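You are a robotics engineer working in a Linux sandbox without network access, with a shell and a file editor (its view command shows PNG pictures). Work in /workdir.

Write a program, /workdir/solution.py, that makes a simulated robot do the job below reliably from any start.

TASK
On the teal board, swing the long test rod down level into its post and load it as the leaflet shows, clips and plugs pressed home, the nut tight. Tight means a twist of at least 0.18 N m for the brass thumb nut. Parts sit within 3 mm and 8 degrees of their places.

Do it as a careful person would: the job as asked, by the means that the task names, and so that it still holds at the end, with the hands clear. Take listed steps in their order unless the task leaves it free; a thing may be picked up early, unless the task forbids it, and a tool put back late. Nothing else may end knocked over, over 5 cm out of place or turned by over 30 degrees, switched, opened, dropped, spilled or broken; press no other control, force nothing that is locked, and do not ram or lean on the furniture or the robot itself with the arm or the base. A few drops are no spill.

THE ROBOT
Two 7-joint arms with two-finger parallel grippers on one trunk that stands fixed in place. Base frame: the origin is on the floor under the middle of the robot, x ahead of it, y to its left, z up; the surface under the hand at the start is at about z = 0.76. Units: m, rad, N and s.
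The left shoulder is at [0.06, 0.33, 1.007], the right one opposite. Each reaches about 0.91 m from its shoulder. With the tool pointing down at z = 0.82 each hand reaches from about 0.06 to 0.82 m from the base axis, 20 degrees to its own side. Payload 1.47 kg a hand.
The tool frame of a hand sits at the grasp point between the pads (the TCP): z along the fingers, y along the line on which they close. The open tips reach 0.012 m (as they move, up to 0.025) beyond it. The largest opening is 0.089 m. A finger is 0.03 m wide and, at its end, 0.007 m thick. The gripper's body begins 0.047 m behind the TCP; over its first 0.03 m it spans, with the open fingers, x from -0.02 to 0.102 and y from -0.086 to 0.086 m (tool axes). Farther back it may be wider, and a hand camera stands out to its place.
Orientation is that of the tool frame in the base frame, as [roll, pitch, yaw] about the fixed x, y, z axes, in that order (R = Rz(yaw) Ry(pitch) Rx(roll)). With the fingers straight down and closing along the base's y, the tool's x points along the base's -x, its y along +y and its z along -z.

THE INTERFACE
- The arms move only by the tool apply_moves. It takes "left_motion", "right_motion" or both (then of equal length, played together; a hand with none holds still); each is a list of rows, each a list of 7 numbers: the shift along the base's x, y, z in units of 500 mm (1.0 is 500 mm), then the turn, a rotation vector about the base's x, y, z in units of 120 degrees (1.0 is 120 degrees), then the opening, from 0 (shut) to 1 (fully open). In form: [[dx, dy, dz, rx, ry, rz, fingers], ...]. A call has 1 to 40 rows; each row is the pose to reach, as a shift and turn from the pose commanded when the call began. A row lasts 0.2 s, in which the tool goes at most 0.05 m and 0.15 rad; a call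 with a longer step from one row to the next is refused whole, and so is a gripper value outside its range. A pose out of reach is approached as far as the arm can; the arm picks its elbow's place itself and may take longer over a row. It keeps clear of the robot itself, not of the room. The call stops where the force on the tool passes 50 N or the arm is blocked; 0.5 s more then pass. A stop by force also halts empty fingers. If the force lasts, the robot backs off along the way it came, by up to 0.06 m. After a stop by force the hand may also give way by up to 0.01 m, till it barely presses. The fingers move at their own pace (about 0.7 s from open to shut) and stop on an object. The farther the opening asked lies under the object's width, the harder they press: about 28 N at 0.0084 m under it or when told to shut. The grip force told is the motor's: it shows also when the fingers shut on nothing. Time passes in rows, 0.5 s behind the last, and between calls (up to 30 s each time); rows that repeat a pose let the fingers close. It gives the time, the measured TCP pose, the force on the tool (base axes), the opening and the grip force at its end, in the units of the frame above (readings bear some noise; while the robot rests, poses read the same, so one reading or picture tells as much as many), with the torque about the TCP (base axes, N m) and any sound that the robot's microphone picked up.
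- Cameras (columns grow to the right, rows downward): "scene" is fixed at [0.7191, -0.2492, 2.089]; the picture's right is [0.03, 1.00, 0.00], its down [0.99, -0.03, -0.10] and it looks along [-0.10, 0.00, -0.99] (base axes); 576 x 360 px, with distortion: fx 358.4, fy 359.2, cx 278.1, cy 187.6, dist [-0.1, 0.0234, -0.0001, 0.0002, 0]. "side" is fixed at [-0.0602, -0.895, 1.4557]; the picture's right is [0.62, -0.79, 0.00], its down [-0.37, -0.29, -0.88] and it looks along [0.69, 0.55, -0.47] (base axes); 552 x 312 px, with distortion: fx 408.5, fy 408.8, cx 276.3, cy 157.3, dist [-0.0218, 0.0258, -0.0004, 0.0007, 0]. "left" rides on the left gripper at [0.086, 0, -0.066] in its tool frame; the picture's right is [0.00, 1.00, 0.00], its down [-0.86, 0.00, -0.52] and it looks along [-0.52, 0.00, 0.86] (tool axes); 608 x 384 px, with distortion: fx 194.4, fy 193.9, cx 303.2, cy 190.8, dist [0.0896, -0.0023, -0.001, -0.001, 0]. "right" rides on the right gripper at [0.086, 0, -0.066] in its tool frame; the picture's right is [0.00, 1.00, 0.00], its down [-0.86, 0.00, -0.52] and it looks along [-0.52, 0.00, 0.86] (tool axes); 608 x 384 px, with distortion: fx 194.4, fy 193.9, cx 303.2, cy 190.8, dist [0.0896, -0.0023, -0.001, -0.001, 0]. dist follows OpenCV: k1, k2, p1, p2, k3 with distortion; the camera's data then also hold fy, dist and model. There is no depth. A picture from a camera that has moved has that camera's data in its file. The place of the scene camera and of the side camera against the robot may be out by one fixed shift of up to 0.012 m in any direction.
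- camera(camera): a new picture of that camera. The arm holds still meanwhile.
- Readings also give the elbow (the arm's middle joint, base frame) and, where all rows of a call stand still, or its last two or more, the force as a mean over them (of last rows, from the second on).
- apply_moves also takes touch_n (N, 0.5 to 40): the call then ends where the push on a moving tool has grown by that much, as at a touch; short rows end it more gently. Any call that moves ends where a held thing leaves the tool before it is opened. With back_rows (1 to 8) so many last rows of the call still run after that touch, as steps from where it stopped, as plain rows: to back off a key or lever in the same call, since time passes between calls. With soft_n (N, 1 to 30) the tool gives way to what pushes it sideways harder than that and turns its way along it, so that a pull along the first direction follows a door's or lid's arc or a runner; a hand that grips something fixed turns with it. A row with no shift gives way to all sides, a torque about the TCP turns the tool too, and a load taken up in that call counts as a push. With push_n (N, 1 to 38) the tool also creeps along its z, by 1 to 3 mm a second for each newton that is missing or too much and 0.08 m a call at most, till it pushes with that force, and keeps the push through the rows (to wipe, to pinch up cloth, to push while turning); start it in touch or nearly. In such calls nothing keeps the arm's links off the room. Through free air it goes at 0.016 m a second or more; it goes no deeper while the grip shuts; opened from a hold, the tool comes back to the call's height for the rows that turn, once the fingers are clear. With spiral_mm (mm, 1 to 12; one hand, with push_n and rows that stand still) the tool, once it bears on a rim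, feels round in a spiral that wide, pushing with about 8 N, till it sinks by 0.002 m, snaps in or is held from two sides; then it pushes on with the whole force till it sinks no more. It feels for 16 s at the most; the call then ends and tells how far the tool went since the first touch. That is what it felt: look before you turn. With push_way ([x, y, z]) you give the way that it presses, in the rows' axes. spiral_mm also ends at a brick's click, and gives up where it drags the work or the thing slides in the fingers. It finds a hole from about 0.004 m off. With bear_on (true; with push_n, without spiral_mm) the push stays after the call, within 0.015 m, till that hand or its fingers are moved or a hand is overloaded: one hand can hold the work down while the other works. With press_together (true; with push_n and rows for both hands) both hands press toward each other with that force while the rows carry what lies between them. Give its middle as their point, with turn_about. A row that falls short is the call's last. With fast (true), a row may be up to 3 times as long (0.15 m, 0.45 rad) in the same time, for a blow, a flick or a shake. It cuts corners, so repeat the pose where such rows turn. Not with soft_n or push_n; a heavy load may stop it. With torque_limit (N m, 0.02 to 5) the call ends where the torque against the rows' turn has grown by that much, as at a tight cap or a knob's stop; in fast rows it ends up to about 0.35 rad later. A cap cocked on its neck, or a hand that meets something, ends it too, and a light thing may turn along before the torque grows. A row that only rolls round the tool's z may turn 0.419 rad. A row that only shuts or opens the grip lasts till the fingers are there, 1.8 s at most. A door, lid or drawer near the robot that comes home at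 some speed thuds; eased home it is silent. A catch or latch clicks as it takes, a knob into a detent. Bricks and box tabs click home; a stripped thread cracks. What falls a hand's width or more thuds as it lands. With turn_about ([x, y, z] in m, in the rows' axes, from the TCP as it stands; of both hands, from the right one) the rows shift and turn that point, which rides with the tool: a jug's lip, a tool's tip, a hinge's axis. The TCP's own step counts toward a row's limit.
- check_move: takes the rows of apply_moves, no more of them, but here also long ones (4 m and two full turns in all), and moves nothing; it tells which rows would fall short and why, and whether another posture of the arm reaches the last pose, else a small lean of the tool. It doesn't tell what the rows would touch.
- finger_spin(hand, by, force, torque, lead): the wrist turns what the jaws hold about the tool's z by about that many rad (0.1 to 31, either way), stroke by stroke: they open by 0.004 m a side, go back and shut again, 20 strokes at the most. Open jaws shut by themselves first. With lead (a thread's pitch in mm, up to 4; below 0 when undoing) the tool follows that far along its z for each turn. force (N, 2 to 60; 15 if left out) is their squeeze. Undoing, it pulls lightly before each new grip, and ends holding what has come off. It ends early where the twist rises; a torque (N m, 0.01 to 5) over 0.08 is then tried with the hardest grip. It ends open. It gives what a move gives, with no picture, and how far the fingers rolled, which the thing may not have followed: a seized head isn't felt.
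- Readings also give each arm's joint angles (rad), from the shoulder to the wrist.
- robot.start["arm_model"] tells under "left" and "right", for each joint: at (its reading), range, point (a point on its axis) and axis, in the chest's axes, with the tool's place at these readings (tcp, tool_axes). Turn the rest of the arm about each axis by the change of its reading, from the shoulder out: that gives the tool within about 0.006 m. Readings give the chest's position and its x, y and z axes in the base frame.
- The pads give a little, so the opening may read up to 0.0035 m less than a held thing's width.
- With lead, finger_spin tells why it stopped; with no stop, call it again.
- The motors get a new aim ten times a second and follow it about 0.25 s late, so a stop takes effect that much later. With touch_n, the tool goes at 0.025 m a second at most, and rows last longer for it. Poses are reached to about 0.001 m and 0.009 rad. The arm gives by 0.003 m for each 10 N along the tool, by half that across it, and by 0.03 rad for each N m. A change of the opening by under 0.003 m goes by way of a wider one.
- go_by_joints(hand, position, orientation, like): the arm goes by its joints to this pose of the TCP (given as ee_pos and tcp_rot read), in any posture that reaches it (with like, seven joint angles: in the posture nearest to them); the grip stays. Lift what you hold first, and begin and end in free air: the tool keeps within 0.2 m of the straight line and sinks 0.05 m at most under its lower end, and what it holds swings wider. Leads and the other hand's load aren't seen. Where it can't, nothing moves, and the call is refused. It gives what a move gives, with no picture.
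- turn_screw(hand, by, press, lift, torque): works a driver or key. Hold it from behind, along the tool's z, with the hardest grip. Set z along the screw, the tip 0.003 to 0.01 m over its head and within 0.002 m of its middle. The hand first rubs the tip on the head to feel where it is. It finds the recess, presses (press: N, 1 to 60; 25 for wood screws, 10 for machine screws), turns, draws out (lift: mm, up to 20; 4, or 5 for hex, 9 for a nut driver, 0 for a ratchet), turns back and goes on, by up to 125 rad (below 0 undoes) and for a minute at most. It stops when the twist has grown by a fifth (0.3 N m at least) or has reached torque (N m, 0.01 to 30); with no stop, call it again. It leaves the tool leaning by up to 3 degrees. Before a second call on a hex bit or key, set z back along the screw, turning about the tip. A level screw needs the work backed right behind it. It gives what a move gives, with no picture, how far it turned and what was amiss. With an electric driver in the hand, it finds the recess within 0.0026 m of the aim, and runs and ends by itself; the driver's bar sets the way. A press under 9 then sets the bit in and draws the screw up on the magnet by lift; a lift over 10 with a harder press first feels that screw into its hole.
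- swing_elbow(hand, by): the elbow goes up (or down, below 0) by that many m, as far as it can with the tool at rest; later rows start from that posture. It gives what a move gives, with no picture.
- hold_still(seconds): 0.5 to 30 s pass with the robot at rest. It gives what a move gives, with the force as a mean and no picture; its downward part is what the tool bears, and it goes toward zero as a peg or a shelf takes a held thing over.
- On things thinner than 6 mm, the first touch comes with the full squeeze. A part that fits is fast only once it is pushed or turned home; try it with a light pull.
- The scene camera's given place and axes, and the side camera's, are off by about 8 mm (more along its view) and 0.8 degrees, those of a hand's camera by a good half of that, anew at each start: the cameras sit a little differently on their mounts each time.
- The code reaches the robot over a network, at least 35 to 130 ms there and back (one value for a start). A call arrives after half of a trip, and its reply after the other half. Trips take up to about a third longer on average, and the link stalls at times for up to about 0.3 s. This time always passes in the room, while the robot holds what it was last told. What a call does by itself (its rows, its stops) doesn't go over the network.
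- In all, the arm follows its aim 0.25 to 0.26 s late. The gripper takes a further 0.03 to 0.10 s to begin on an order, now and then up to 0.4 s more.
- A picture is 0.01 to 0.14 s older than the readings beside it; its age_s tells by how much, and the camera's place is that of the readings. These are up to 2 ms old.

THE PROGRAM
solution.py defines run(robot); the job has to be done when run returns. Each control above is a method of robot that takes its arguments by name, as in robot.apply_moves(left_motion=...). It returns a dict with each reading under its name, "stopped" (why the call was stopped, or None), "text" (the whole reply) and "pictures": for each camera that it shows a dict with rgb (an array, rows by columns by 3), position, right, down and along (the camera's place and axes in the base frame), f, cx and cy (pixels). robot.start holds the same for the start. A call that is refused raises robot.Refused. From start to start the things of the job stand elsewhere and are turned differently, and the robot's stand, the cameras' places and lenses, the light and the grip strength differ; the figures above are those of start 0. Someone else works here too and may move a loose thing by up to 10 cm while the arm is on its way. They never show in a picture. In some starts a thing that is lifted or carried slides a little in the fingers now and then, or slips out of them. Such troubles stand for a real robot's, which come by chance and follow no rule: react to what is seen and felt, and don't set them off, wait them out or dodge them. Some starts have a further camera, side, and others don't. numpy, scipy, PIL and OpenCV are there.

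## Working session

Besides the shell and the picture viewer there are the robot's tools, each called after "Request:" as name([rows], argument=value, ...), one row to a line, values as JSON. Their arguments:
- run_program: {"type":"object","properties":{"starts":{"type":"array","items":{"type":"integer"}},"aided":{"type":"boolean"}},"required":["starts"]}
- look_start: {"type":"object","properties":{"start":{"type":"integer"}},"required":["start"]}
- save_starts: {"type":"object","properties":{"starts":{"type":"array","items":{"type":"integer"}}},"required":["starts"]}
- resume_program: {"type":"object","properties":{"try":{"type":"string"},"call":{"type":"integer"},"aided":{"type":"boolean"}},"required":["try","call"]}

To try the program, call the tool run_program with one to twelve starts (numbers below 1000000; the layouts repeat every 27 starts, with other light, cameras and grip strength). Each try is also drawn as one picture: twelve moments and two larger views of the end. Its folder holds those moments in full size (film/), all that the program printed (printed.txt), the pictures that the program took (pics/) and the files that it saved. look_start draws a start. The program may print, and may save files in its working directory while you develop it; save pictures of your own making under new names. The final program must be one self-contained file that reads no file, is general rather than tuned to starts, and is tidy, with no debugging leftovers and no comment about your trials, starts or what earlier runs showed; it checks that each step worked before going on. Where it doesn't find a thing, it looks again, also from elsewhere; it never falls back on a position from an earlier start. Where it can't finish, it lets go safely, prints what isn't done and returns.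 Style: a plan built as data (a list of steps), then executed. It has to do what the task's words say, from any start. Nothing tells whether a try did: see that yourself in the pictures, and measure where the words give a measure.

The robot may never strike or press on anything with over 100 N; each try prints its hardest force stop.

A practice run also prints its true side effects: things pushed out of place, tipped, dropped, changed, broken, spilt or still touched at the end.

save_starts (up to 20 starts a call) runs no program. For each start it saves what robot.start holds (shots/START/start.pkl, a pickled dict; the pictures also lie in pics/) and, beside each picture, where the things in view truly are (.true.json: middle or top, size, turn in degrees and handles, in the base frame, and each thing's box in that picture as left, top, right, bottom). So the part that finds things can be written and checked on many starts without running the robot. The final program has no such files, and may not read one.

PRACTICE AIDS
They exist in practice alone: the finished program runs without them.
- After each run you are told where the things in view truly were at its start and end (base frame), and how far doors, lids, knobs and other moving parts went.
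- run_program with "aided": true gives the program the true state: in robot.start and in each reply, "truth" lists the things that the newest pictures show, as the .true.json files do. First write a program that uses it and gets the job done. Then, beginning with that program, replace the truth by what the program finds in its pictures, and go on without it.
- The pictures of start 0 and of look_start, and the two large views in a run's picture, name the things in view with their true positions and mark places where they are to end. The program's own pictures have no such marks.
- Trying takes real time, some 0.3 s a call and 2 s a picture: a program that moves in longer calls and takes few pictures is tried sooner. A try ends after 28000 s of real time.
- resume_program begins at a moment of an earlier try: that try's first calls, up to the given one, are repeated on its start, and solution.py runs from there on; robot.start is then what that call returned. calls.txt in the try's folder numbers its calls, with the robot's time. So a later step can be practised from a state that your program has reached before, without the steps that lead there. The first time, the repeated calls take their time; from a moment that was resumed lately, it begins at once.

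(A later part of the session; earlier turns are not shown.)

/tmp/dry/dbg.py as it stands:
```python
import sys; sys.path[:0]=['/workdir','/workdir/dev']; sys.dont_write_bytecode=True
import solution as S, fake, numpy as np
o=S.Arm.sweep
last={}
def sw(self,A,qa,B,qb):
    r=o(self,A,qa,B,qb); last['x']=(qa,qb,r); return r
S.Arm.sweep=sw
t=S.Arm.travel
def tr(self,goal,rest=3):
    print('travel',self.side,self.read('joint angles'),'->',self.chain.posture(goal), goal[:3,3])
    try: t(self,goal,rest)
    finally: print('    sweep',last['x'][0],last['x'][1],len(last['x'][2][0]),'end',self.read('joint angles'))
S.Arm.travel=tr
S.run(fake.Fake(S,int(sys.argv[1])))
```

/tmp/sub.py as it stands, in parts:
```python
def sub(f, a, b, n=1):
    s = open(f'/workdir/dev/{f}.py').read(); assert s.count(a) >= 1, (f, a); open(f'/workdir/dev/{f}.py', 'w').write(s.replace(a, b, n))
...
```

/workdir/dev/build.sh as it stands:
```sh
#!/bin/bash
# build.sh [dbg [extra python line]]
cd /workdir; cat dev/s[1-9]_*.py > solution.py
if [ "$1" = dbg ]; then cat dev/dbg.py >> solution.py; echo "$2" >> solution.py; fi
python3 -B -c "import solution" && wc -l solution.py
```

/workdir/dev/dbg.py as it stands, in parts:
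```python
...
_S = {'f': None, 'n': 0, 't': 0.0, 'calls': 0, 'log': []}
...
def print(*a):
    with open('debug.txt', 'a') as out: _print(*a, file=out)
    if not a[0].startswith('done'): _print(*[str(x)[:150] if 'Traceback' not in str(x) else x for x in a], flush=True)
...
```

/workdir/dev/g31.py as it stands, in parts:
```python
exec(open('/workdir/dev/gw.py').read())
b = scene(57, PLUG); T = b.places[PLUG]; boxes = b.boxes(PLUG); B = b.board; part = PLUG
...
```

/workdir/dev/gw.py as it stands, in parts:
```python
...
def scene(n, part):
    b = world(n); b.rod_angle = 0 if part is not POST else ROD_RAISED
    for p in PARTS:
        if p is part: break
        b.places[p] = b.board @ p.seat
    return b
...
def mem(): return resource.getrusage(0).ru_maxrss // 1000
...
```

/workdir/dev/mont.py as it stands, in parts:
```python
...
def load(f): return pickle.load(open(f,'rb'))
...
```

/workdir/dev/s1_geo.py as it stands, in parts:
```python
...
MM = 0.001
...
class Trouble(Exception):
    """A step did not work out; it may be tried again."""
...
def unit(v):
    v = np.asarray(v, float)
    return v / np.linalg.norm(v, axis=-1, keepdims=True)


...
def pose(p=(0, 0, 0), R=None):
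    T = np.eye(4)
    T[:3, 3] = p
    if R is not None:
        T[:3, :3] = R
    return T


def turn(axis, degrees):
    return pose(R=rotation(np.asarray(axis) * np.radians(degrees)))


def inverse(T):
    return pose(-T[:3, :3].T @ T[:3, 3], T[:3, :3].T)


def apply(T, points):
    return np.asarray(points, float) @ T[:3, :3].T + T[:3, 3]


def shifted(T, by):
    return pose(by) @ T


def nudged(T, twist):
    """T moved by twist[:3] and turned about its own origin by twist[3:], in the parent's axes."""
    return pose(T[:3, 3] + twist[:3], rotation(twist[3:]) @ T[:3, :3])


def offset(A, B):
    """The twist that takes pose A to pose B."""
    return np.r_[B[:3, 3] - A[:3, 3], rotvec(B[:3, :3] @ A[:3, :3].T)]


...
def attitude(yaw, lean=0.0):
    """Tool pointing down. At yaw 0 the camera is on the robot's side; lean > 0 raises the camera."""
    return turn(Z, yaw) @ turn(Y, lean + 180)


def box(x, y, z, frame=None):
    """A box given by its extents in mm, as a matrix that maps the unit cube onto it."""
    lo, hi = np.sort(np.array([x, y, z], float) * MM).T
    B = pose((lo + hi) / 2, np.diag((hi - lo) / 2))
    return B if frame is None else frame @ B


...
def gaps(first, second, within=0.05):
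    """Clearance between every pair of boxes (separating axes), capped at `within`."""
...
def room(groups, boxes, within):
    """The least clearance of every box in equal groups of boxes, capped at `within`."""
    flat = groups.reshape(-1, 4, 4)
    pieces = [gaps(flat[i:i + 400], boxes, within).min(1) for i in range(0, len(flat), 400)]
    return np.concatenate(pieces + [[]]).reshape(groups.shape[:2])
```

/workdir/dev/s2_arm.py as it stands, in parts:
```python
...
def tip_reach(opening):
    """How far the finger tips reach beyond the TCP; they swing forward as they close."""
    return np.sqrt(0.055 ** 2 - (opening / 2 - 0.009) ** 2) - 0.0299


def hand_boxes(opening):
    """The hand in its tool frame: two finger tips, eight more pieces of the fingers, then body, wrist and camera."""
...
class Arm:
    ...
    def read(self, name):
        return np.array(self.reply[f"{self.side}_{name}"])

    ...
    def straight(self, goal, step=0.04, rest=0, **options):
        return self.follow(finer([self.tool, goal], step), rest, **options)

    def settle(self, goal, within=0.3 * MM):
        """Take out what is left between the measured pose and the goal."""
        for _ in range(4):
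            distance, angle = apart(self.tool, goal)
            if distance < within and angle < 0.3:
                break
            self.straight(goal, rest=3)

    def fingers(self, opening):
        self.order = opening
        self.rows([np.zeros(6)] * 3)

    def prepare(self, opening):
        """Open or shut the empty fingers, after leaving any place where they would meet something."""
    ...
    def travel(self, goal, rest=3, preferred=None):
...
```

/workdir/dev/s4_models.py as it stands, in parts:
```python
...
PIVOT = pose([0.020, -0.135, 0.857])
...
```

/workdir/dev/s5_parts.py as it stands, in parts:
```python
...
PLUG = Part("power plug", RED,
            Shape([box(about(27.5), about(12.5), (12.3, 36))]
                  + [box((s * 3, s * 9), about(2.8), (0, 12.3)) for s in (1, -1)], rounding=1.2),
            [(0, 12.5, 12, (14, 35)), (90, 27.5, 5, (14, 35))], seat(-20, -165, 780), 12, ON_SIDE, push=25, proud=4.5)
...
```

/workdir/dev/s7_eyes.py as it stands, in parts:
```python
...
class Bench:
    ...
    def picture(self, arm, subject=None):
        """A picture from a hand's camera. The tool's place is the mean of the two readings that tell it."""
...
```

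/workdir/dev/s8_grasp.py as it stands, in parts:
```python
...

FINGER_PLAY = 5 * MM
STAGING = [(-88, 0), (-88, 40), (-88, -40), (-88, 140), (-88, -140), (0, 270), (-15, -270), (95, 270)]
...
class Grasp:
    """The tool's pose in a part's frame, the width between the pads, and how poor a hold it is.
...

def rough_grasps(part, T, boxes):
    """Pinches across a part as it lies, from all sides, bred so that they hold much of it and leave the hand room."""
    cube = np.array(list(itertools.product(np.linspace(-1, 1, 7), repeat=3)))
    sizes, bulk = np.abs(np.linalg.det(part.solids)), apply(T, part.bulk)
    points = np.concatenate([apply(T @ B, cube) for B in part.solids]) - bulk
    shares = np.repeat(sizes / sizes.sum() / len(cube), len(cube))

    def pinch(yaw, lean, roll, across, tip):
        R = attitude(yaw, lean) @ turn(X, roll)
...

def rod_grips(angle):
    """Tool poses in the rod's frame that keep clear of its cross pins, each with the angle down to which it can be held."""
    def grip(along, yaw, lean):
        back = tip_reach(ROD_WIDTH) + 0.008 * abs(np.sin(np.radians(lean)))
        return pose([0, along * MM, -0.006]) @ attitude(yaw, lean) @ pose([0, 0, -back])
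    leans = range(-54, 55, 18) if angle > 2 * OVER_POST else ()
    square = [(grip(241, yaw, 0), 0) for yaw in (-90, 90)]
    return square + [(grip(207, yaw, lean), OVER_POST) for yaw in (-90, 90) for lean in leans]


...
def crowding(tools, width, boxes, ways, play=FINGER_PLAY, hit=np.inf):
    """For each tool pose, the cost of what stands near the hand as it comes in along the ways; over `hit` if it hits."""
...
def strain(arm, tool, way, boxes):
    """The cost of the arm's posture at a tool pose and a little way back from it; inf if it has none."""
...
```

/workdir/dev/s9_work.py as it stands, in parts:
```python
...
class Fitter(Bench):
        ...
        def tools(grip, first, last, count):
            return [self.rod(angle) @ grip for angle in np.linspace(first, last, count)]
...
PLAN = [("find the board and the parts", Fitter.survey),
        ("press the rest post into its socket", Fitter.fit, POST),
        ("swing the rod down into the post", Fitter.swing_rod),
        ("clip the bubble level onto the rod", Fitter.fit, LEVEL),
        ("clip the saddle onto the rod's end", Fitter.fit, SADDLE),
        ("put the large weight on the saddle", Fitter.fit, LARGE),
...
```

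Request:
run_program(starts=[246], aided=true)

```text
start 246: the program ran to its end; ended at 236 s after 99 calls; force stops 0; side effects: none; picture: runs/034_start246/film.png
truly, at the start (base frame, m): large test weight middle [0.451, 0.316, 0.778], turned -99.0 degrees; medium test weight middle [0.292, 0.244, 0.772], turned 30.0 degrees; small test weight middle [0.335, 0.333, 0.777], turned -71.0 degrees; forked rest post middle [0.475, -0.24, 0.814], turned -90.0 degrees; weight saddle middle [0.319, 0.037, 0.807], turned 128.0 degrees; brass thumb nut middle [0.334, -0.319, 0.772], turned 179.0 degrees; clip-on bubble level middle [0.287, -0.213, 0.774], turned 90.0 degrees; power link plug middle [0.587, -0.12, 0.779], turned 124.0 degrees; long test rod middle [0.465, -0.03, 0.977], turned to 54.8 degrees (shut 0.0, open 55.0); torque stand middle [0.48, 0.02, 0.882], turned -90.0 degrees; torque test kit board middle [0.445, 0.02, 0.775], turned -90.0 degrees; red motor switch middle [0.638, -0.211, 0.878], turned to 12.0 degrees (shut -12.0, open 12.0); red battery lead middle [0.693, -0.05, 0.88]; black switch box middle [0.638, -0.21, 0.865], turned -90.0 degrees; red crocodile clip middle [0.759, -0.078, 0.963], turned -85.0 degrees; torque test leaflet middle [0.732, 0.321, 0.893], turned -94.0 degrees
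truly, at the end (base frame, m): large test weight middle [0.451, 0.316, 0.778], turned -99.0 degrees; medium test weight middle [0.292, 0.244, 0.772], turned 30.0 degrees; small test weight middle [0.335, 0.333, 0.777], turned -71.0 degrees; forked rest post middle [0.465, 0.095, 0.82], turned -90.0 degrees; weight saddle middle [0.319, 0.037, 0.807], turned 128.0 degrees; brass thumb nut middle [0.334, -0.319, 0.772], turned 179.0 degrees; clip-on bubble level middle [0.287, -0.213, 0.774], turned 90.0 degrees; power link plug middle [0.605, -0.119, 0.766], turned 63.0 degrees; black switch box middle [0.638, -0.21, 0.865], turned -90.0 degrees; red motor switch middle [0.638, -0.211, 0.878], turned to 12.0 degrees (shut -12.0, open 12.0); torque stand middle [0.48, 0.02, 0.882], turned -90.0 degrees; red supply lead middle [0.65, -0.35, 0.861]; black battery lead middle [0.751, -0.227, 0.895]; red battery lead middle [0.693, -0.05, 0.88]; long test rod middle [0.465, -0.03, 0.977], turned to 54.7 degrees (shut 0.0, open 55.0); torque test kit board middle [0.445, 0.02, 0.775], turned -90.0 degrees
truly, parts that move: long test rod turns from 0 (shut) to 55 (open) degrees: 54.8 at the start, 54.7 to 54.8 on the way, 54.7 at the end; red motor switch turns from -12 (shut) to 12 (open) degrees: 12 at the start, 12 to 12 on the way, 12 at the end; yellow pointer turns from 0 (shut) to 140 (open) degrees: 97 at the start, 97 to 97 on the way, 97 at the end
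plug [[-0.53  0.6   0.6   0.13]
 [ 0.76  0.01  0.65 -0.15]
 [ 0.39  0.8  -0.47  0.79]
 [ 0.    0.    0.    1.  ]] TRUE-est [0.8 0.1 0.2] tilt -2
pose [265.01  69.41 -17.74   0.01  -0.02] 0.0 0.013710606803201597 [(3, 23, 1.2), (8, 11, 0.0), (9, 0, 0.1), (10, 5, 1.1), (10, 6, 0.8), (10, 11, 0.0), (14, 22, 1.0)]
at -0.015 [ -0.4  -0.3 -15.1] [-0.7 -0.4  1.1] [-0.01 -0.01  0.02] None
at -0.004 [-0.7  0.8 -4.5] [-0.2 -0.5  0.4] [0.01 0.   0.01] None
at 0.0 [ 0.4  0.1 -0.2] [-0.3 -0.5  0.6] [0.   0.   0.03] None
at 0.0015 [-0.2  0.5  2. ] [-0.6  0.6 -0.3] [0.01 0.03 0.  ] None
shut 0.0 [ 0.1  0.8 -0.1]
back 0.0 [ 0.   0.1 -0.4] None [[0.605, -0.119, 0.766]]
```

```bash
cd /workdir; ls runs/034_start246/pics/*.png | tail -5; tail -12 runs/034_start246/calls.txt | cut -c1-160; python3 - <<'E'
import cv2,numpy as np,glob
f=sorted(glob.glob('runs/034_start246/pics/*_right.png'))
j=[x for x in f][-14:]; print(j)
E
```

```text
runs/034_start246/pics/103_left.png
runs/034_start246/pics/113_right.png
runs/034_start246/pics/118_right.png
runs/034_start246/pics/120_right.png
runs/034_start246/pics/123_right.png
88 220.3 s apply_moves
89 221.6 s apply_moves
90 221.7 s camera
91 225.3 s apply_moves
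92 227.3 s apply_moves
93 228.8 s apply_moves
94 230.2 s apply_moves
95 230.3 s camera
96 231.7 s apply_moves
97 231.7 s camera
98 235.7 s apply_moves
99 235.8 s camera
['runs/034_start246/pics/000_right.png', 'runs/034_start246/pics/002_right.png', 'runs/034_start246/pics/007_right.png', 'runs/034_start246/pics/010_right.png', 'runs/034_start246/pics/012_right.png', 'runs/034_start246/pics/031_right.png', 'runs/034_start246/pics/035_right.png', 'runs/034_start246/pics/099_right.png', 'runs/034_start246/pics/113_right.png', 'runs/034_start246/pics/118_right.png', 'runs/034_start246/pics/120_right.png', 'runs/034_start246/pics/123_right.png']
```

```bash
cd /workdir; python3 - <<'E'
import cv2,numpy as np
a=[cv2.imread('runs/034_start246/pics/%s_right.png'%n) for n in ('113','118','120','123')]
a=[cv2.resize(np.uint8(255*(x[150:320,205:405]/255.)**.55),None,fx=3,fy=3,interpolation=cv2.INTER_CUBIC) for x in a]
cv2.imwrite('view/a.png',np.vstack([np.hstack(a[:2]),np.hstack(a[2:])]))
E
```

```text
(no output)
```

View /workdir/view/a.png

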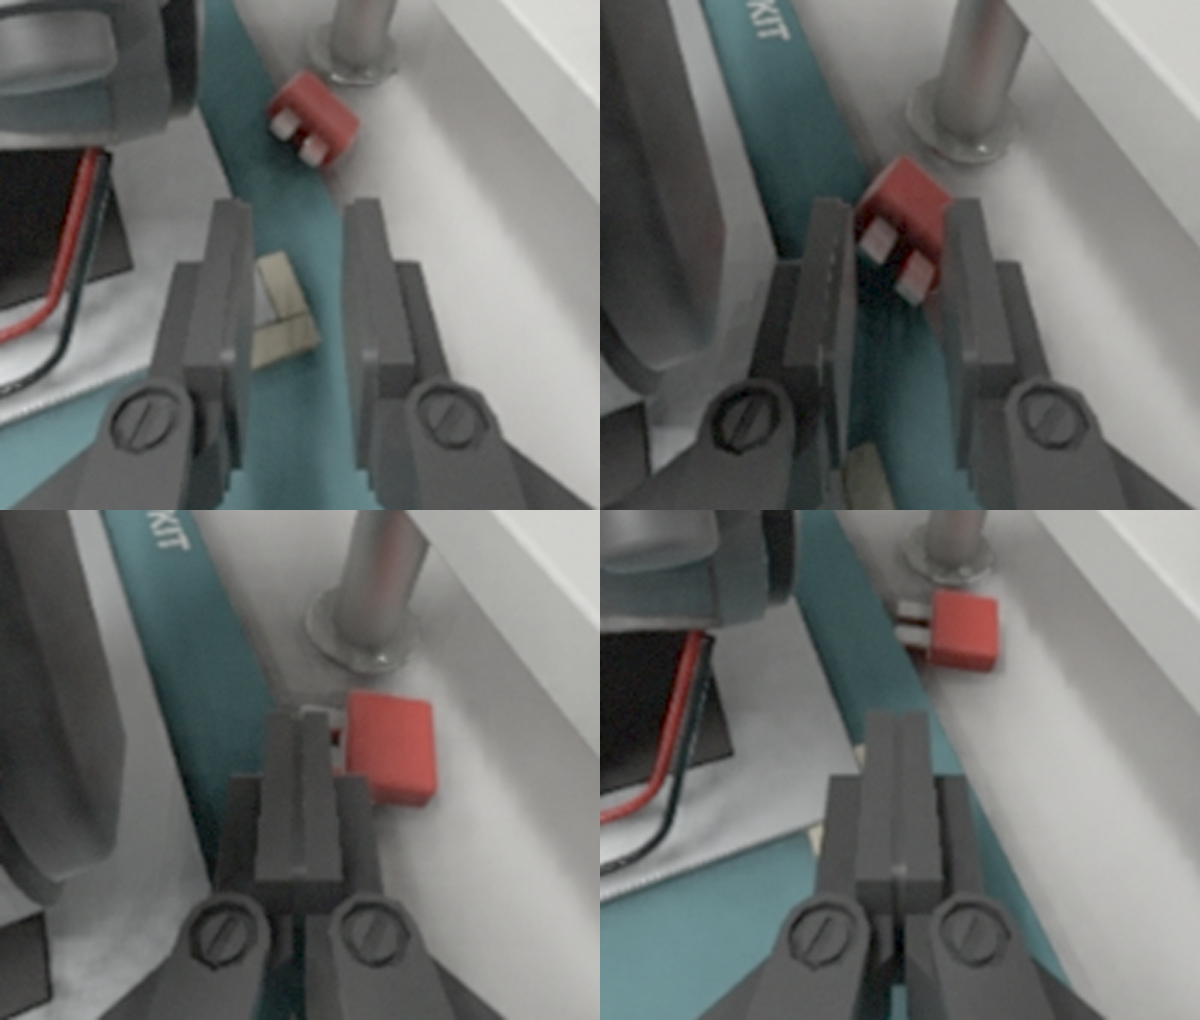

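```bash
cd /workdir; cat > dev/g33.py <<'E'
exec(open('/workdir/dev/gw.py').read())
b = scene(57, PLUG); T = b.places[PLUG]; B = b.board; part = PLUG
boxes = b.boxes(PLUG); boxes = np.concatenate([boxes[:5], boxes[9:], [B @ box((14, 80), (-45, 45), (-9, 9), PIVOT @ turn(X, a)) for a in np.arange(0, 180, 22.5)]])
def hand(w):
    H = hand_boxes(w)
    return np.concatenate([H[:10], [box((-22, 30), (-40, 40), (-80, -47)), box((-12, 18), (-53, 53), (-80, -47)), box((-34, 36), (-25, 25), (-150, -80)), box((-26, 28), (-42, 42), (-150, -80)), box((-16, 18), (-53, 53), (-150, -80))], H[12:]])
mode = sys.argv[1]; need = float(sys.argv[2]) * MM; mis = float(sys.argv[3]); play = 2 * MM
cube = np.array(list(itertools.product(np.linspace(-1, 1, 9), repeat=3)))
bulk = apply(T, part.bulk); P = [apply(T @ S, cube) - bulk for S in part.solids]; points = np.concatenate(P)
axis = T[:3, 0] if mode[1] == 'x' else T[:3, 1]
faces = [P[0][cube[:, 'xy'.index(mode[1])] == s] for s in (1, -1)] if mode[0] == 'b' else ([P[1][cube[:, 0] == 1], P[2][cube[:, 0] == -1]] if mode[1] == 'x' else [np.r_[P[1], P[2]]] * 2)
def pinch(yaw, lean, roll, across, tip):
    R = attitude(yaw, lean) @ turn(X, roll)
    bad = max(0, np.degrees(np.arccos(min(1, abs(R[:3, 1] @ axis)))) - mis) * MM
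    for F in faces:
        x, y, z = (F @ R[:3, :3] - [across, 0, tip]).T; bad += 3 * max(0, need - np.minimum(0.0155 - np.abs(x), -z).max())
    x, y, z = (points @ R[:3, :3] - [across, 0, tip]).T
    swept = (np.abs(x) < 0.0165) & (z < 2 * MM)
    if not swept.any() or bad > .03: return None
    width = np.ptp(y[swept])
    if mode[0] == 'p' and width > (.022 if mode[1] == 'x' else .012): return None
    return shifted(R, bulk) @ pose([across, y[swept].min() + width / 2, tip - tip_reach(width)]), width, bad
def rate(trials):
    G = [(t, g) for t, g in ((t, pinch(*t)) for t in trials) if g]
    D = room(np.array([g[0] @ hand(g[1] + 2 * play) for t, g in G]), boxes, .008)
    return [(g[2] - d.min() - .1 * np.minimum(d, .006).mean(), tuple(t), d.min()) for (t, g), d in zip(G, D)]
rng = np.random.default_rng(0); best = {}
trials = rng.uniform([0, -85, -85, -0.03, -0.03], [360, 85, 85, 0.03, 0.01], (30000, 5))
for spread in np.geomspace(2, 0.15, 24):
    for r in rate(trials):
        side = (r[1][0] % 360 // 45, r[1][1] // 60, r[1][2] // 60); best[side] = min(best.get(side, (np.inf,)), r)
    parents = np.repeat([r[1] for r in sorted(best.values())[:12]], 50, axis=0)
    trials = parents + spread * rng.normal(0, [5, 5, 5, 0.002, 0.002], parents.shape)
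print('==', sys.argv[1:])
for c, t, s in sorted(best.values())[:5]:
    M, w, bad = pinch(*t); g = gaps(M @ hand(w + 2 * play), boxes, .012); lim = [(int(i), int(j)) for i, j in zip(*np.nonzero(g < s + .001))]
    print('%.1f bad %.1f' % (s * 1000, bad * 1000), np.round(t[:3]), np.round(np.array(t[3:]) * 1000, 1), 'w%.0f' % (w * 1000), 'z', M[:3, 2], 'x', M[:3, 0], [a.side[0] for a in b.arms if strain(a, M, -M[:3, 2], boxes) < 9], lim[:8])
E
(for m in "bx 4 20" "px 7 15"; do timeout 250 python3 dev/g33.py $m; done > /tmp/o1 2>&1 &) ; for m in "by 4 20" "py 7 20"; do timeout 250 python3 dev/g33.py $m; done > /tmp/o2 2>&1; sleep 8; cat /tmp/o1 /tmp/o2
```

```text
== ['bx', '4', '20']
-8.6 bad 0.0 [359. -18. -41.] [-7.  -2.8] w31 z [ 0.24  0.66 -0.71] x [-0.95  0.01 -0.31] ['r'] [(10, 85), (12, 7), (17, 12)]
-8.9 bad 0.0 [360. -19. -40.] [-6.4 -2.7] w31 z [ 0.24  0.65 -0.72] x [-0.95 -0.01 -0.32] ['r'] [(10, 85), (10, 92), (12, 7), (17, 12)]
-10.4 bad 0.0 [183.  25.  38.] [ 9.2 -9.3] w30 z [ 0.3   0.63 -0.72] x [0.91 0.05 0.42] ['r'] [(9, 3), (10, 7), (10, 92), (18, 12)]
-11.2 bad 0.0 [180.  25.  38.] [ 9. -9.] w30 z [ 0.33  0.62 -0.71] x [ 0.91 -0.    0.42] ['r'] [(9, 3), (10, 92), (13, 4), (18, 12)]
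-13.4 bad 0.0 [193.  60.  45.] [-0.3 -3.2] w32 z [ 0.43  0.83 -0.35] x [0.48 0.11 0.87] ['r'] [(9, 0), (9, 87), (9, 88), (17, 18)]
== ['px', '7', '15']
-12.8 bad 0.0 [200.  14.  34.] [-24.5 -11.1] w18 z [-0.01  0.59 -0.81] x [0.91 0.33 0.23] ['r'] [(9, 3), (10, 7), (10, 85), (13, 7)]
-19.7 bad 0.0 [149.  49.  70.] [ 10.4 -16.1] w19 z [ 0.7   0.68 -0.22] x [ 0.57 -0.34  0.75] ['r'] [(9, 0), (9, 86), (9, 87)]
-19.2 bad 1.4 [173.  50.  56.] [ -1.3 -15.9] w20 z [ 0.53  0.77 -0.36] x [ 0.63 -0.08  0.77] ['r'] [(9, 86), (9, 87)]
-20.9 bad 0.0 [183.  61.  45.] [  6.6 -15.9] w19 z [ 0.58  0.74 -0.34] x [0.48 0.03 0.88] ['r'] [(9, 0), (9, 87)]
-20.7 bad 0.7 [180.  62.  48.] [  7.1 -16.1] w19 z [ 0.59  0.74 -0.32] x [ 0.47 -0.    0.88] ['r'] [(9, 0), (9, 87)]
== ['by', '4', '20']
-4.4 bad 0.0 [215. -29. -52.] [-24.7  -5.4] w14 z [ 0.21 -0.82 -0.54] x [ 0.72  0.5  -0.48] [] [(8, 7), (9, 19), (10, 7), (10, 92), (11, 7), (15, 48)]
-7.6 bad 0.0 [149. -27.  56.] [-18.4  -3.8] w17 z [ 0.21  0.84 -0.5 ] x [ 0.76 -0.46 -0.45] ['r'] [(0, 18), (8, 18), (9, 7), (10, 7), (17, 4)]
-8.4 bad 0.0 [225. -31. -47.] [-20.5  -7. ] w14 z [ 0.27 -0.76 -0.59] x [ 0.6   0.61 -0.52] [] [(8, 7), (10, 92), (15, 49)]
-10.0 bad 0.0 [210. -38. -60.] [-26.4  -3.9] w14 z [ 0.17 -0.91 -0.39] x [ 0.68  0.39 -0.62] [] [(8, 7), (9, 19)]
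-10.5 bad 0.0 [148. -33.  60.] [-19.   -3.2] w15 z [ 0.23  0.88 -0.42] x [ 0.71 -0.45 -0.55] ['r'] [(8, 18), (8, 19)]
== ['py', '7', '20']
0.1 bad 0.0 [148. -29.  57.] [-24.5 -12.7] w6 z [ 0.22  0.85 -0.48] x [ 0.74 -0.47 -0.48] ['r'] [(8, 2), (8, 18), (8, 19), (10, 7), (11, 7), (17, 4)]
-2.8 bad 0.0 [150. -31.  60.] [-25.3 -11.5] w10 z [ 0.21  0.88 -0.43] x [ 0.74 -0.43 -0.51] ['r'] [(8, 18), (8, 19)]
-3.6 bad 0.0 [333.  29. -58.] [ 21.8 -13.1] w8 z [ 0.16  0.87 -0.47] x [-0.78  0.4   0.48] ['r'] [(9, 18), (17, 7), (18, 0), (18, 3)]
-4.1 bad 0.0 [134. -32.  54.] [ -3.8 -18.2] w5 z [ 0.37  0.78 -0.5 ] x [ 0.59 -0.61 -0.53] ['r'] [(0, 18), (8, 18), (9, 7), (17, 4)]
-4.3 bad 0.1 [331.  34. -60.] [ 22.1 -13. ] w6 z [ 0.18  0.89 -0.41] x [-0.73  0.4   0.56] ['r'] [(8, 7), (9, 18), (18, 3)]
```

```bash
cd /workdir; python3 - <<'E'
import pickle
L=pickle.load(open('runs/034_start246/log.pk','rb'))
for e in L[-8:]: print(e['n'],e['calls'],e['side'],e['subject'],list(e['places']))
E
grep -n camera runs/034_start246/calls.txt | tail -8
cat > dev/ex8.py <<'E'
def hand(w):
    H = hand_boxes(w)
    return np.concatenate([H[:10], [box((-22, 30), (-40, 40), (-80, -47)), box((-12, 18), (-53, 53), (-80, -47)), box((-34, 36), (-25, 25), (-150, -80)), box((-26, 28), (-42, 42), (-150, -80)), box((-16, 18), (-53, 53), (-150, -80))], H[12:]])
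def trial(f):
    part = PLUG; T = f.places[part]; B = f.board; arm = f.right; boxes = f.boxes(PLUG)
    boxes = np.concatenate([boxes[:5], boxes[9:], [B @ box((14, 80), (-45, 45), (-9, 9), PIVOT @ turn(X, a)) for a in np.arange(0, 180, 22.5)]])
    need, mis, play = NEED * MM, MIS, 2.5 * MM
    cube = np.array(list(itertools.product(np.linspace(-1, 1, 9), repeat=3)))
    bulk = apply(T, part.bulk); P = [apply(T @ S, cube) - bulk for S in part.solids]; points = np.concatenate(P); F = np.r_[P[1], P[2]]
    def pinch(yaw, lean, roll, across, tip):
        R = attitude(yaw, lean) @ turn(X, roll)
        bad = max(0, np.degrees(np.arccos(min(1, abs(R[:3, 1] @ T[:3, 1])))) - mis) * MM
        x, y, z = (F @ R[:3, :3] - [across, 0, tip]).T; bad += 3 * max(0, need - np.minimum(0.0155 - np.abs(x), -z).max())
        x, y, z = (points @ R[:3, :3] - [across, 0, tip]).T
        swept = (np.abs(x) < 0.0165) & (z < 2 * MM)
        if not swept.any() or bad > .03: return None
        width = np.ptp(y[swept])
        if width > .012: return None
        return shifted(R, bulk) @ pose([across, y[swept].min() + width / 2, tip - tip_reach(width)]), width, bad
    def rate(trials):
        G = [(t, g) for t, g in ((t, pinch(*t)) for t in trials) if g]
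        if not G: return []
        D = room(np.array([g[0] @ hand(g[1] + 2 * play) for t, g in G]), boxes, .008); D[:, 17:19] += .003
        return [(g[2] - d.min() - .1 * np.minimum(d, .006).mean(), tuple(t), d.min()) for (t, g), d in zip(G, D)]
    rng = np.random.default_rng(0)
    r = min(rate(np.c_[np.tile([333, 29, -58], (1500, 1)), rng.uniform([0, -.03], [.035, .0], (1500, 2))]))
    for k in range(16): r = min([r] + rate(np.array(r[1]) + rng.normal(0, [1, 1, 1, .0005, .0005], (200, 5)) * (2 if k < 8 else 1)))
    M, w, bad = pinch(*r[1]); g = gaps(M @ hand(w + 2 * play), boxes)
    print('pose', np.round(r[1], 3), round(r[2] * 1000, 1), round(w * 1000, 1), bad, M[:3, 2])
    print([(int(i), int(j), round(float(g[i, j]) * 1000, 1)) for i, j in zip(*np.nonzero(g < .001))])
    arm.straight(arm.tool @ pose([0, 0, -0.04]), rest=2)
    arm.prepare(w + 2 * play); arm.travel(M @ pose([0, 0, -0.07])); arm.settle(M @ pose([0, 0, -0.07]))
    for z in (-0.015, -0.004, 0.0):
        s = arm.straight(M @ pose([0, 0, z]), step=.003, rest=3, touch_n=3)
        print('at', z, (offset(M, arm.tool)[:3] @ M[:3, :3] * 1000).round(1), arm.read('wrist_force'), arm.read('ft_torque'), s and s[:40])
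        if s: break
    f.picture(arm, part); arm.fingers(0); print('shut', arm.opening, arm.read('wrist_force')); f.picture(arm, part)
    s = arm.straight(arm.tool @ pose([0, 0, -0.03]), step=.004, rest=2, touch_n=8); f.picture(arm, part)
    s = s or arm.straight(shifted(arm.tool, -0.07 * unit(M[:3, 2] * [1, 1, 0])), step=.004, rest=2, touch_n=8); f.picture(arm, part)
    print('back', arm.opening, arm.read('wrist_force'), s, [t['centre'] for t in _S['truth'] if 'plug' in t['name']])
NEED, MIS = 6, 20
PLAN[:] = [("trial", trial), ("end", lambda f: 0)]
TRIES = 1
E
cat > dev/show4.py <<'E'
import cv2,numpy as np,glob,sys
f=sorted(glob.glob(f'/workdir/runs/{sys.argv[1]}*/pics/*_right.png'))[-4:]
a=[cv2.resize(np.uint8(255*(cv2.imread(n)[150:320,205:405]/255.)**.55),None,fx=2,fy=2,interpolation=cv2.INTER_CUBIC) for n in f]
cv2.imwrite('/workdir/view/a.png',np.vstack([np.hstack(a[:2]),np.hstack(a[2:])]))
E
```

```text
16 72 left rest post ['bubble level', 'medium weight', 'small weight', 'thumb nut', 'power plug', 'large weight', 'weight saddle', 'rest post']
17 74 left rest post ['bubble level', 'medium weight', 'small weight', 'thumb nut', 'power plug', 'large weight', 'weight saddle', 'rest post']
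18 79 right power plug ['bubble level', 'medium weight', 'small weight', 'thumb nut', 'power plug', 'large weight', 'weight saddle', 'rest post']
19 82 left power plug ['bubble level', 'medium weight', 'small weight', 'thumb nut', 'power plug', 'large weight', 'weight saddle', 'rest post']
20 90 right power plug ['bubble level', 'medium weight', 'small weight', 'thumb nut', 'power plug', 'large weight', 'weight saddle', 'rest post']
21 95 right power plug ['bubble level', 'medium weight', 'small weight', 'thumb nut', 'power plug', 'large weight', 'weight saddle', 'rest post']
22 97 right power plug ['bubble level', 'medium weight', 'small weight', 'thumb nut', 'power plug', 'large weight', 'weight saddle', 'rest post']
23 99 right power plug ['bubble level', 'medium weight', 'small weight', 'thumb nut', 'power plug', 'large weight', 'weight saddle', 'rest post']
72:72 168.5 s camera
74:74 174.4 s camera
79:79 190.3 s camera
82:82 200.3 s camera
90:90 221.7 s camera
95:95 230.3 s camera
97:97 231.7 s camera
99:99 235.8 s camera
```

```bash
cd /workdir; dev/build.sh dbg "RESUME = {'layout': 3, 'log': '/workdir/runs/034_start246/log.pk', 'picture': 20, 'steps': [0, 1]}
$(cat dev/ex8.py)"
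```

```text
2250 solution.py
```

Request:
resume_program(try="034_start246", call=90, aided=true)

```text
start 246: the program ran to its end; ended at 222 s after 0 calls; force stops 0; side effects: none; picture: runs/035_start246/film.png
truly, at the start (base frame, m): large test weight middle [0.451, 0.316, 0.778], turned -99.0 degrees; medium test weight middle [0.292, 0.244, 0.772], turned 30.0 degrees; small test weight middle [0.335, 0.333, 0.777], turned -71.0 degrees; forked rest post middle [0.475, -0.24, 0.814], turned -90.0 degrees; weight saddle middle [0.319, 0.037, 0.807], turned 128.0 degrees; brass thumb nut middle [0.334, -0.319, 0.772], turned 179.0 degrees; clip-on bubble level middle [0.287, -0.213, 0.774], turned 90.0 degrees; power link plug middle [0.587, -0.12, 0.779], turned 124.0 degrees; long test rod middle [0.465, -0.03, 0.977], turned to 54.8 degrees (shut 0.0, open 55.0); torque stand middle [0.48, 0.02, 0.882], turned -90.0 degrees; torque test kit board middle [0.445, 0.02, 0.775], turned -90.0 degrees; red motor switch middle [0.638, -0.211, 0.878], turned to 12.0 degrees (shut -12.0, open 12.0); red battery lead middle [0.693, -0.05, 0.88]; black switch box middle [0.638, -0.21, 0.865], turned -90.0 degrees; red crocodile clip middle [0.759, -0.078, 0.963], turned -85.0 degrees; torque test leaflet middle [0.732, 0.321, 0.893], turned -94.0 degrees
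truly, at the end (base frame, m): large test weight middle [0.451, 0.316, 0.778], turned -99.0 degrees; medium test weight middle [0.292, 0.244, 0.772], turned 30.0 degrees; small test weight middle [0.335, 0.333, 0.777], turned -71.0 degrees; forked rest post middle [0.465, 0.095, 0.82], turned -90.0 degrees; weight saddle middle [0.319, 0.037, 0.807], turned 128.0 degrees; brass thumb nut middle [0.334, -0.319, 0.772], turned 179.0 degrees; clip-on bubble level middle [0.287, -0.213, 0.774], turned 90.0 degrees; power link plug middle [0.587, -0.12, 0.779], turned 124.0 degrees; black switch box middle [0.638, -0.21, 0.865], turned -90.0 degrees; red motor switch middle [0.638, -0.211, 0.878], turned to 12.0 degrees (shut -12.0, open 12.0); torque stand middle [0.48, 0.02, 0.882], turned -90.0 degrees; red supply lead middle [0.65, -0.35, 0.861]; red battery lead middle [0.693, -0.05, 0.88]; black battery lead middle [0.751, -0.227, 0.895]; loose-ended white wire middle [0.754, -0.274, 0.88]; torque test kit board middle [0.445, 0.02, 0.775], turned -90.0 degrees
truly, parts that move: long test rod turns from 0 (shut) to 55 (open) degrees: 54.8 at the start, 54.7 to 54.8 on the way, 54.7 at the end; red motor switch turns from -12 (shut) to 12 (open) degrees: 12 at the start, 12 to 12 on the way, 12 at the end
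pose [334.83  29.26 -58.23   0.03  -0.01] -0.6 5.7 0.0 [ 0.13  0.88 -0.46]
Traceback (most recent call last):
  File "solution.py", line 2204, in run
    try: _run(robot)
         ~~~~^^^^^^^
  File "solution.py", line 2114, in run
    if not attempt(fitter, *step):
           ~~~~~~~^^^^^^^^^^^^^^^
  File "solution.py", line 2101, in attempt
    step(fitter, *arguments)
    ~~~~^^^^^^^^^^^^^^^^^^^^
  File "solution.py", line 2237, in trial
    print([(int(i), int(j), round(float(g[i, j]) * 1000, 1)) for i, j in zip(*np.nonzero(g < .001))])
    ~~~~~^^^^^^^^^^^^^^^^^^^^^^^^^^^^^^^^^^^^^^^^^^^^^^^^^^^^^^^^^^^^^^^^^^^^^^^^^^^^^^^^^^^^^^^^^^^^
  File "solution.py", line 2139, in print
    if not a[0].startswith('done'): _print(*[str(x)[:150] if 'Traceback' not in str(x) else x for x in a], flush=True)
           ^^^^^^^^^^^^^^^
AttributeError: 'list' object has no attribute 'startswith'
```

```bash
cd /workdir; sed -i "s/    print(\[(int(i)/    print('lim', [(int(i)/" dev/ex8.py; dev/build.sh dbg "RESUME = {'layout': 3, 'log': '/workdir/runs/034_start246/log.pk', 'picture': 20, 'steps': [0, 1]}
$(cat dev/ex8.py)"
```

```text
2250 solution.py
```

Request:
resume_program(try="034_start246", call=90, aided=true)

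```text
start 246: the program ran to its end; ended at 263 s after 19 calls; force stops 0; side effects: rg link is still touched; picture: runs/036_start246/film.png
truly, at the start (base frame, m): large test weight middle [0.451, 0.316, 0.778], turned -99.0 degrees; medium test weight middle [0.292, 0.244, 0.772], turned 30.0 degrees; small test weight middle [0.335, 0.333, 0.777], turned -71.0 degrees; forked rest post middle [0.475, -0.24, 0.814], turned -90.0 degrees; weight saddle middle [0.319, 0.037, 0.807], turned 128.0 degrees; brass thumb nut middle [0.334, -0.319, 0.772], turned 179.0 degrees; clip-on bubble level middle [0.287, -0.213, 0.774], turned 90.0 degrees; power link plug middle [0.587, -0.12, 0.779], turned 124.0 degrees; long test rod middle [0.465, -0.03, 0.977], turned to 54.8 degrees (shut 0.0, open 55.0); torque stand middle [0.48, 0.02, 0.882], turned -90.0 degrees; torque test kit board middle [0.445, 0.02, 0.775], turned -90.0 degrees; red motor switch middle [0.638, -0.211, 0.878], turned to 12.0 degrees (shut -12.0, open 12.0); red battery lead middle [0.693, -0.05, 0.88]; black switch box middle [0.638, -0.21, 0.865], turned -90.0 degrees; red crocodile clip middle [0.759, -0.078, 0.963], turned -85.0 degrees; torque test leaflet middle [0.732, 0.321, 0.893], turned -94.0 degrees
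truly, at the end (base frame, m): large test weight middle [0.451, 0.316, 0.778], turned -99.0 degrees; medium test weight middle [0.292, 0.244, 0.772], turned 30.0 degrees; small test weight middle [0.335, 0.333, 0.777], turned -71.0 degrees; forked rest post middle [0.465, 0.095, 0.82], turned -90.0 degrees; weight saddle middle [0.319, 0.037, 0.807], turned 128.0 degrees; brass thumb nut middle [0.334, -0.319, 0.772], turned 179.0 degrees; clip-on bubble level middle [0.287, -0.213, 0.774], turned 90.0 degrees; power link plug middle [0.573, -0.214, 0.79], turned 131.0 degrees; black switch box middle [0.638, -0.21, 0.865], turned -90.0 degrees; red motor switch middle [0.638, -0.211, 0.878], turned to 12.0 degrees (shut -12.0, open 12.0); red supply lead middle [0.65, -0.35, 0.861]; torque stand middle [0.48, 0.02, 0.882], turned -90.0 degrees; black battery lead middle [0.751, -0.227, 0.895]; loose-ended white wire middle [0.754, -0.274, 0.88]; red battery lead middle [0.693, -0.05, 0.88]; tyre dial middle [0.74, -0.338, 0.879], turned -90.0 degrees
truly, parts that move: long test rod turns from 0 (shut) to 55 (open) degrees: 54.8 at the start, 54.6 to 54.8 on the way, 54.6 at the end; red motor switch turns from -12 (shut) to 12 (open) degrees: 12 at the start, 12 to 12 on the way, 12 at the end
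pose [334.83  29.26 -58.23   0.03  -0.01] -0.6 5.7 0.0 [ 0.13  0.88 -0.46]
lim [(9, 18, -0.6), (10, 4, 0.8), (17, 7, -3.5), (18, 0, -3.2), (18, 3, -3.6), (18, 91, 0.0), (18, 92, 0.0)]
at -0.015 [ -0.7  -0.3 -15.7] [ 0.  -0.4  0.2] [ 0.01 -0.03  0.  ] None
at -0.004 [ 0.3  0.  -4.1] [-0.5 -0.3 -0.7] [0.02 0.02 0.02] None
at 0.0 [0.6 0.4 0.1] [-0.4 -0.2 -0.3] [ 0.03  0.02 -0.02] None
shut 0.0034 [ 1.8 -0.2  3.6]
back 0.0029 [-0.2 -0.2  0.1] None [[0.573, -0.214, 0.79]]
```

```bash
cd /workdir; mkdir -p dev/pre_nip; cp dev/s[1-9]_*.py dev/pre_nip/; cat dev/sub.py; cat dev/tools.py | head -8
python3 - <<'E'
exec(open('/workdir/dev/sub.py').read())
s = open('/workdir/dev/s8_grasp.py').read()
a, b = s.index('def rough_grasps'), s.index('def rod_grips')
new = '''def pinches(part, T, least, most_roll, rate):
    """Pinches from all sides on a part as it lies, holding a least share of it, bred to hold much and to rate low.

    `rate` gives the cost of tool poses at one width. Returns (that cost, grasp) for every pinch that was tried.
    """
    cube = np.array(list(itertools.product(np.linspace(-1, 1, 7), repeat=3)))
    sizes, bulk = np.abs(np.linalg.det(part.solids)), apply(T, part.bulk)
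    points = np.concatenate([apply(T @ B, cube) for B in part.solids]) - bulk
    shares = np.repeat(sizes / sizes.sum() / len(cube), len(cube))

    def pinch(yaw, lean, roll, across, tip):
        R = attitude(yaw, lean) @ turn(X, roll)
        x, y, z = (points @ R[:3, :3] - [across, 0, tip]).T
        swept, held = (np.abs(x) < 0.017) & (z < MM), (np.abs(x) < 0.014) & (z < -0.0015)
        if shares[held].sum() < least or np.ptp(y[held]) < np.ptp(y[swept]) - 0.003 or z.min() < -0.06 or abs(lean) > 75:
            return None
        width = np.ptp(y[swept])
        tool = inverse(T) @ shifted(R, bulk) @ pose([across, y[swept].min() + width / 2, tip - tip_reach(width)])
        cost = -1.5 * np.log(shares[held].sum()) + 40 * width + abs(roll) / 15
        return Grasp(tool, np.ceil(width / 0.002) * 0.002, cost, (yaw, lean, roll, across, tip), True)

    rng, found, best = np.random.default_rng(0), [], {}
    trials = rng.uniform([0, -75, -most_roll, -0.02, -0.012], [360, 75, most_roll, 0.02, 0.014], (200 * most_roll, 5))
    for spread in np.geomspace(2, 0.4, 16):
        brood = [grasp for grasp in itertools.starmap(pinch, trials) if grasp]
        for width in {grasp.width for grasp in brood}:
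            group = [grasp for grasp in brood if grasp.width == width]
            for cost, grasp in zip(rate(T @ np.array([grasp.tool for grasp in group]), width), group):
                side = (grasp.kind[0] % 360 // 30, grasp.kind[1] // 40)
                best[side] = min(best.get(side, (np.inf,)), (grasp.cost + cost, grasp.kind))
                found.append((cost, grasp))
        parents = np.repeat([kind for _, kind in sorted(best.values())[:24]], 50, axis=0)
        trials = parents + spread * rng.normal(0, [5, 5, 5, 0.002, 0.002], parents.shape)
    return found


def rough_grasps(part, T, boxes):
    """Pinches on a good share of a part that leave the hand room."""
    found = pinches(part, T, 0.1, 25, lambda tools, width: crowding(tools, width, boxes, -tools[:, :3, 2], hit=5))
    return [grasp for crowd, grasp in found if crowd < 5]


def plan_nip(arms, part, T, boxes):
    """The arm and the flat pinch on any end of a part that have most room. The boxes are ample, so they may overlap a little."""
    def rate(tools, width):
        hand = hand_boxes(width + 2 * NIP_PLAY)
        hand = np.concatenate([hand[:10], hand[10:] @ np.diag([1, 0.7, 1, 1]), hand[10:] @ np.diag([0.55, 1, 1, 1])])
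        gap = np.min([room(tools[:, None] @ pose(-back * Z) @ hand, boxes, 0.005).min(1) for back in (0, 0.04)], axis=0)
        askew = np.degrees(np.arccos(np.minimum(1, np.abs(tools[:, :3, 1] @ T[:3, :3]).max(1))))
        return np.maximum(0, askew - 20) - gap / MM

    nips = [(cost + grasp.cost, grasp) for cost, grasp in pinches(part, T, 0.006, 70, rate) if cost < 5]
    best = (np.inf, None, None)
    for cost, grasp in sorted(nips, key=lambda nip: nip[0]):
        tool = T @ grasp.tool
        for arm in arms if cost < best[0] else ():
            best = min(best, (cost + strain(arm, tool, -tool[:3, 2], boxes), arm, grasp), key=lambda nip: nip[0])
    if best[1] is None:
        raise Trouble(f"no hand can get at the {part.name}")
    return best[1:]


'''
s = s[:a] + new + s[b:]
s = s.replace('FINGER_PLAY = 5 * MM', 'FINGER_PLAY, NIP_PLAY = 5 * MM, 2 * MM')
open('/workdir/dev/s8_grasp.py', 'w').write(s)
E
cat > dev/g34.py <<'E'
exec(open('/workdir/dev/gw.py').read())
b = scene(57, PLUG); T0 = b.places[PLUG]; B = b.board; part = PLUG; boxes = b.boxes(PLUG)
old = pinches
def pinches(*a):
    r = old(*a); globals()['R'] = r; globals()['RATE'] = a[-1]; return r
for seed in sys.argv[1:]:
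    rng = np.random.default_rng(int(seed)); T = nudged(T0 @ pose(part.middle), rng.normal(0, [.0005] * 3 + [.025] * 3)) @ pose(-part.middle); t0 = time.time()
    try: arm, g = plan_nip(b.arms, part, T, boxes)
    except Trouble as e: arm = None
    best = {}
    for c, h in R:
        k = (h.kind[0] % 360 // 45, h.kind[1] // 40); best[k] = min(best.get(k, (99,)), (round(c + h.cost, 1), round(c, 1), tuple(np.round(np.array(h.kind) * [1, 1, 1, 1000, 1000]).tolist()), h.width))
    print(seed, '%.0fs' % (time.time() - t0), mem(), *['\n     %s' % (str(v).replace('np.float64', ''),) for v in sorted(best.values())[:4]])
    if arm:
        M = T @ g.tool; G = gaps(M @ hand_boxes(g.width + .004), boxes)
        print('  ->', arm.side, np.round(g.kind, 3), g.width, 'cost %.1f rate %.1f' % (g.cost, RATE(M[None], g.width)[0]), 'z', M[:3, 2], 'x', M[:3, 0], [(int(i), int(j), round(G[i, j] * 1000)) for i, j in zip(*np.nonzero(G < 0))], flush=True)
E
dev/build.sh; (timeout 500 python3 dev/g34.py 1 2 > /tmp/o1 2>&1 &) ; timeout 500 python3 dev/g34.py 3 4 > /tmp/o2 2>&1; sleep 8; cat /tmp/o1 /tmp/o2
```

```text
def sub(f, a, b, n=1):
    s = open(f'/workdir/dev/{f}.py').read(); assert s.count(a) >= 1, (f, a); open(f'/workdir/dev/{f}.py', 'w').write(s.replace(a, b, n))
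def between(f, a, b, new):
    s = open(f'/workdir/dev/{f}.py').read(); i = s.index(a); j = s.index(b, i) if b else len(s); open(f'/workdir/dev/{f}.py', 'w').write(s[:i] + new + s[j:])
import sys, pickle, numpy as np, cv2, types, glob, os
sys.path.insert(0, '/workdir/dev')
from mont import load, bgr, grid, label
for f in ['s1_geo', 's2_arm', 's3_vis', 's4_models', 's5_parts', 's6_find', 's7_eyes', 's8_grasp', 's9_work']:
    if os.path.exists(f'/workdir/dev/{f}.py'): exec(open(f'/workdir/dev/{f}.py').read())
PARTS = [POST, LEVEL, SADDLE, LARGE, MEDIUM, SMALL, NUT, PLUG]
def draw(pic, items, centre=None, size=None, zoom=2, gamma=.75, flip=True):
    h, w = pic.rgb.shape[:2]
2146 solution.py
1 15s 226 
     ((10.6), (3.6), (338.0, -27.0, 48.0, 4.0, -8.0), (0.026000000000000002)) 
     ((11.2), (-0.1), (148.0, -29.0, 58.0, -26.0, -14.0), (0.006)) 
     ((13.7), (6.6), (221.0, -22.0, -48.0, -12.0, -7.0), (0.016)) 
     ((14.7), (8.3), (149.0, 54.0, -40.0, -7.0, -8.0), (0.028))
  -> left [338.47 -27.44  48.25   0.    -0.01] 0.026000000000000002 cost 7.0 rate 3.6 z [ 0.01 -0.81 -0.59] x [-0.83  0.33 -0.46] [(0, 9, -2), (0, 22, -3), (2, 22, -3), (9, 5, -3), (9, 6, -2), (9, 8, -3), (10, 5, -3), (10, 11, -4), (14, 17, -2), (14, 19, -4), (15, 23, -5)]
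2 17s 237 
     ((10.9), (4.6), (354.0, -20.0, 51.0, -6.0, -0.0), (0.038)) 
     ((12.4), (1.3), (335.0, 28.0, -59.0, 27.0, -12.0), (0.006)) 
     ((14.9), (3.0), (330.0, 41.0, -65.0, 27.0, -14.0), (0.004)) 
     ((15.4), (7.2), (146.0, -28.0, 56.0, -17.0, -7.0), (0.016))
  -> left [352.04 -23.75  55.7   -0.01  -0.  ] 0.038 cost 6.9 rate 4.7 z [ 0.11 -0.85 -0.52] x [-0.91  0.13 -0.4 ] [(0, 9, -5), (2, 9, -3), (2, 12, -4), (2, 13, -2), (4, 12, -3), (8, 9, -4), (10, 5, -9), (10, 8, -5), (10, 11, -4), (10, 22, -5), (14, 19, -3), (15, 23, -5)]
3 15s 226 
     ((11.3), (5.0), (352.0, -26.0, 53.0, -5.0, 1.0), (0.038)) 
     ((12.5), (1.3), (137.0, -29.0, 55.0, -9.0, -20.0), (0.006)) 
     ((12.9), (5.2), (216.0, -23.0, -49.0, -15.0, -9.0), (0.016)) 
     ((14.2), (4.1), (134.0, -30.0, 54.0, -5.0, -18.0), (0.006))
  -> right [137.32 -28.95  54.57  -0.01  -0.02] 0.006 cost 11.2 rate 1.3 z [ 0.35  0.79 -0.51] x [ 0.64 -0.59 -0.48] [(0, 22, -1), (8, 22, -1), (9, 11, -1), (10, 11, -6), (10, 22, -1), (14, 4, -1)]
4 13s 236 
     ((11.0), (4.9), (344.0, -24.0, 48.0, 2.0, -1.0), (0.038)) 
     ((11.2), (-0.3), (142.0, -30.0, 56.0, -19.0, -17.0), (0.006)) 
     ((12.9), (1.5), (332.0, 34.0, -60.0, 26.0, -13.0), (0.006)) 
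     ((13.9), (7.2), (221.0, -21.0, -48.0, -10.0, -7.0), (0.018000000000000002))
  -> right [142.34 -30.25  55.69  -0.02  -0.02] 0.006 cost 11.5 rate -0.3 z [ 0.28  0.83 -0.49] x [ 0.68 -0.53 -0.5 ] [(10, 11, -5)]
```

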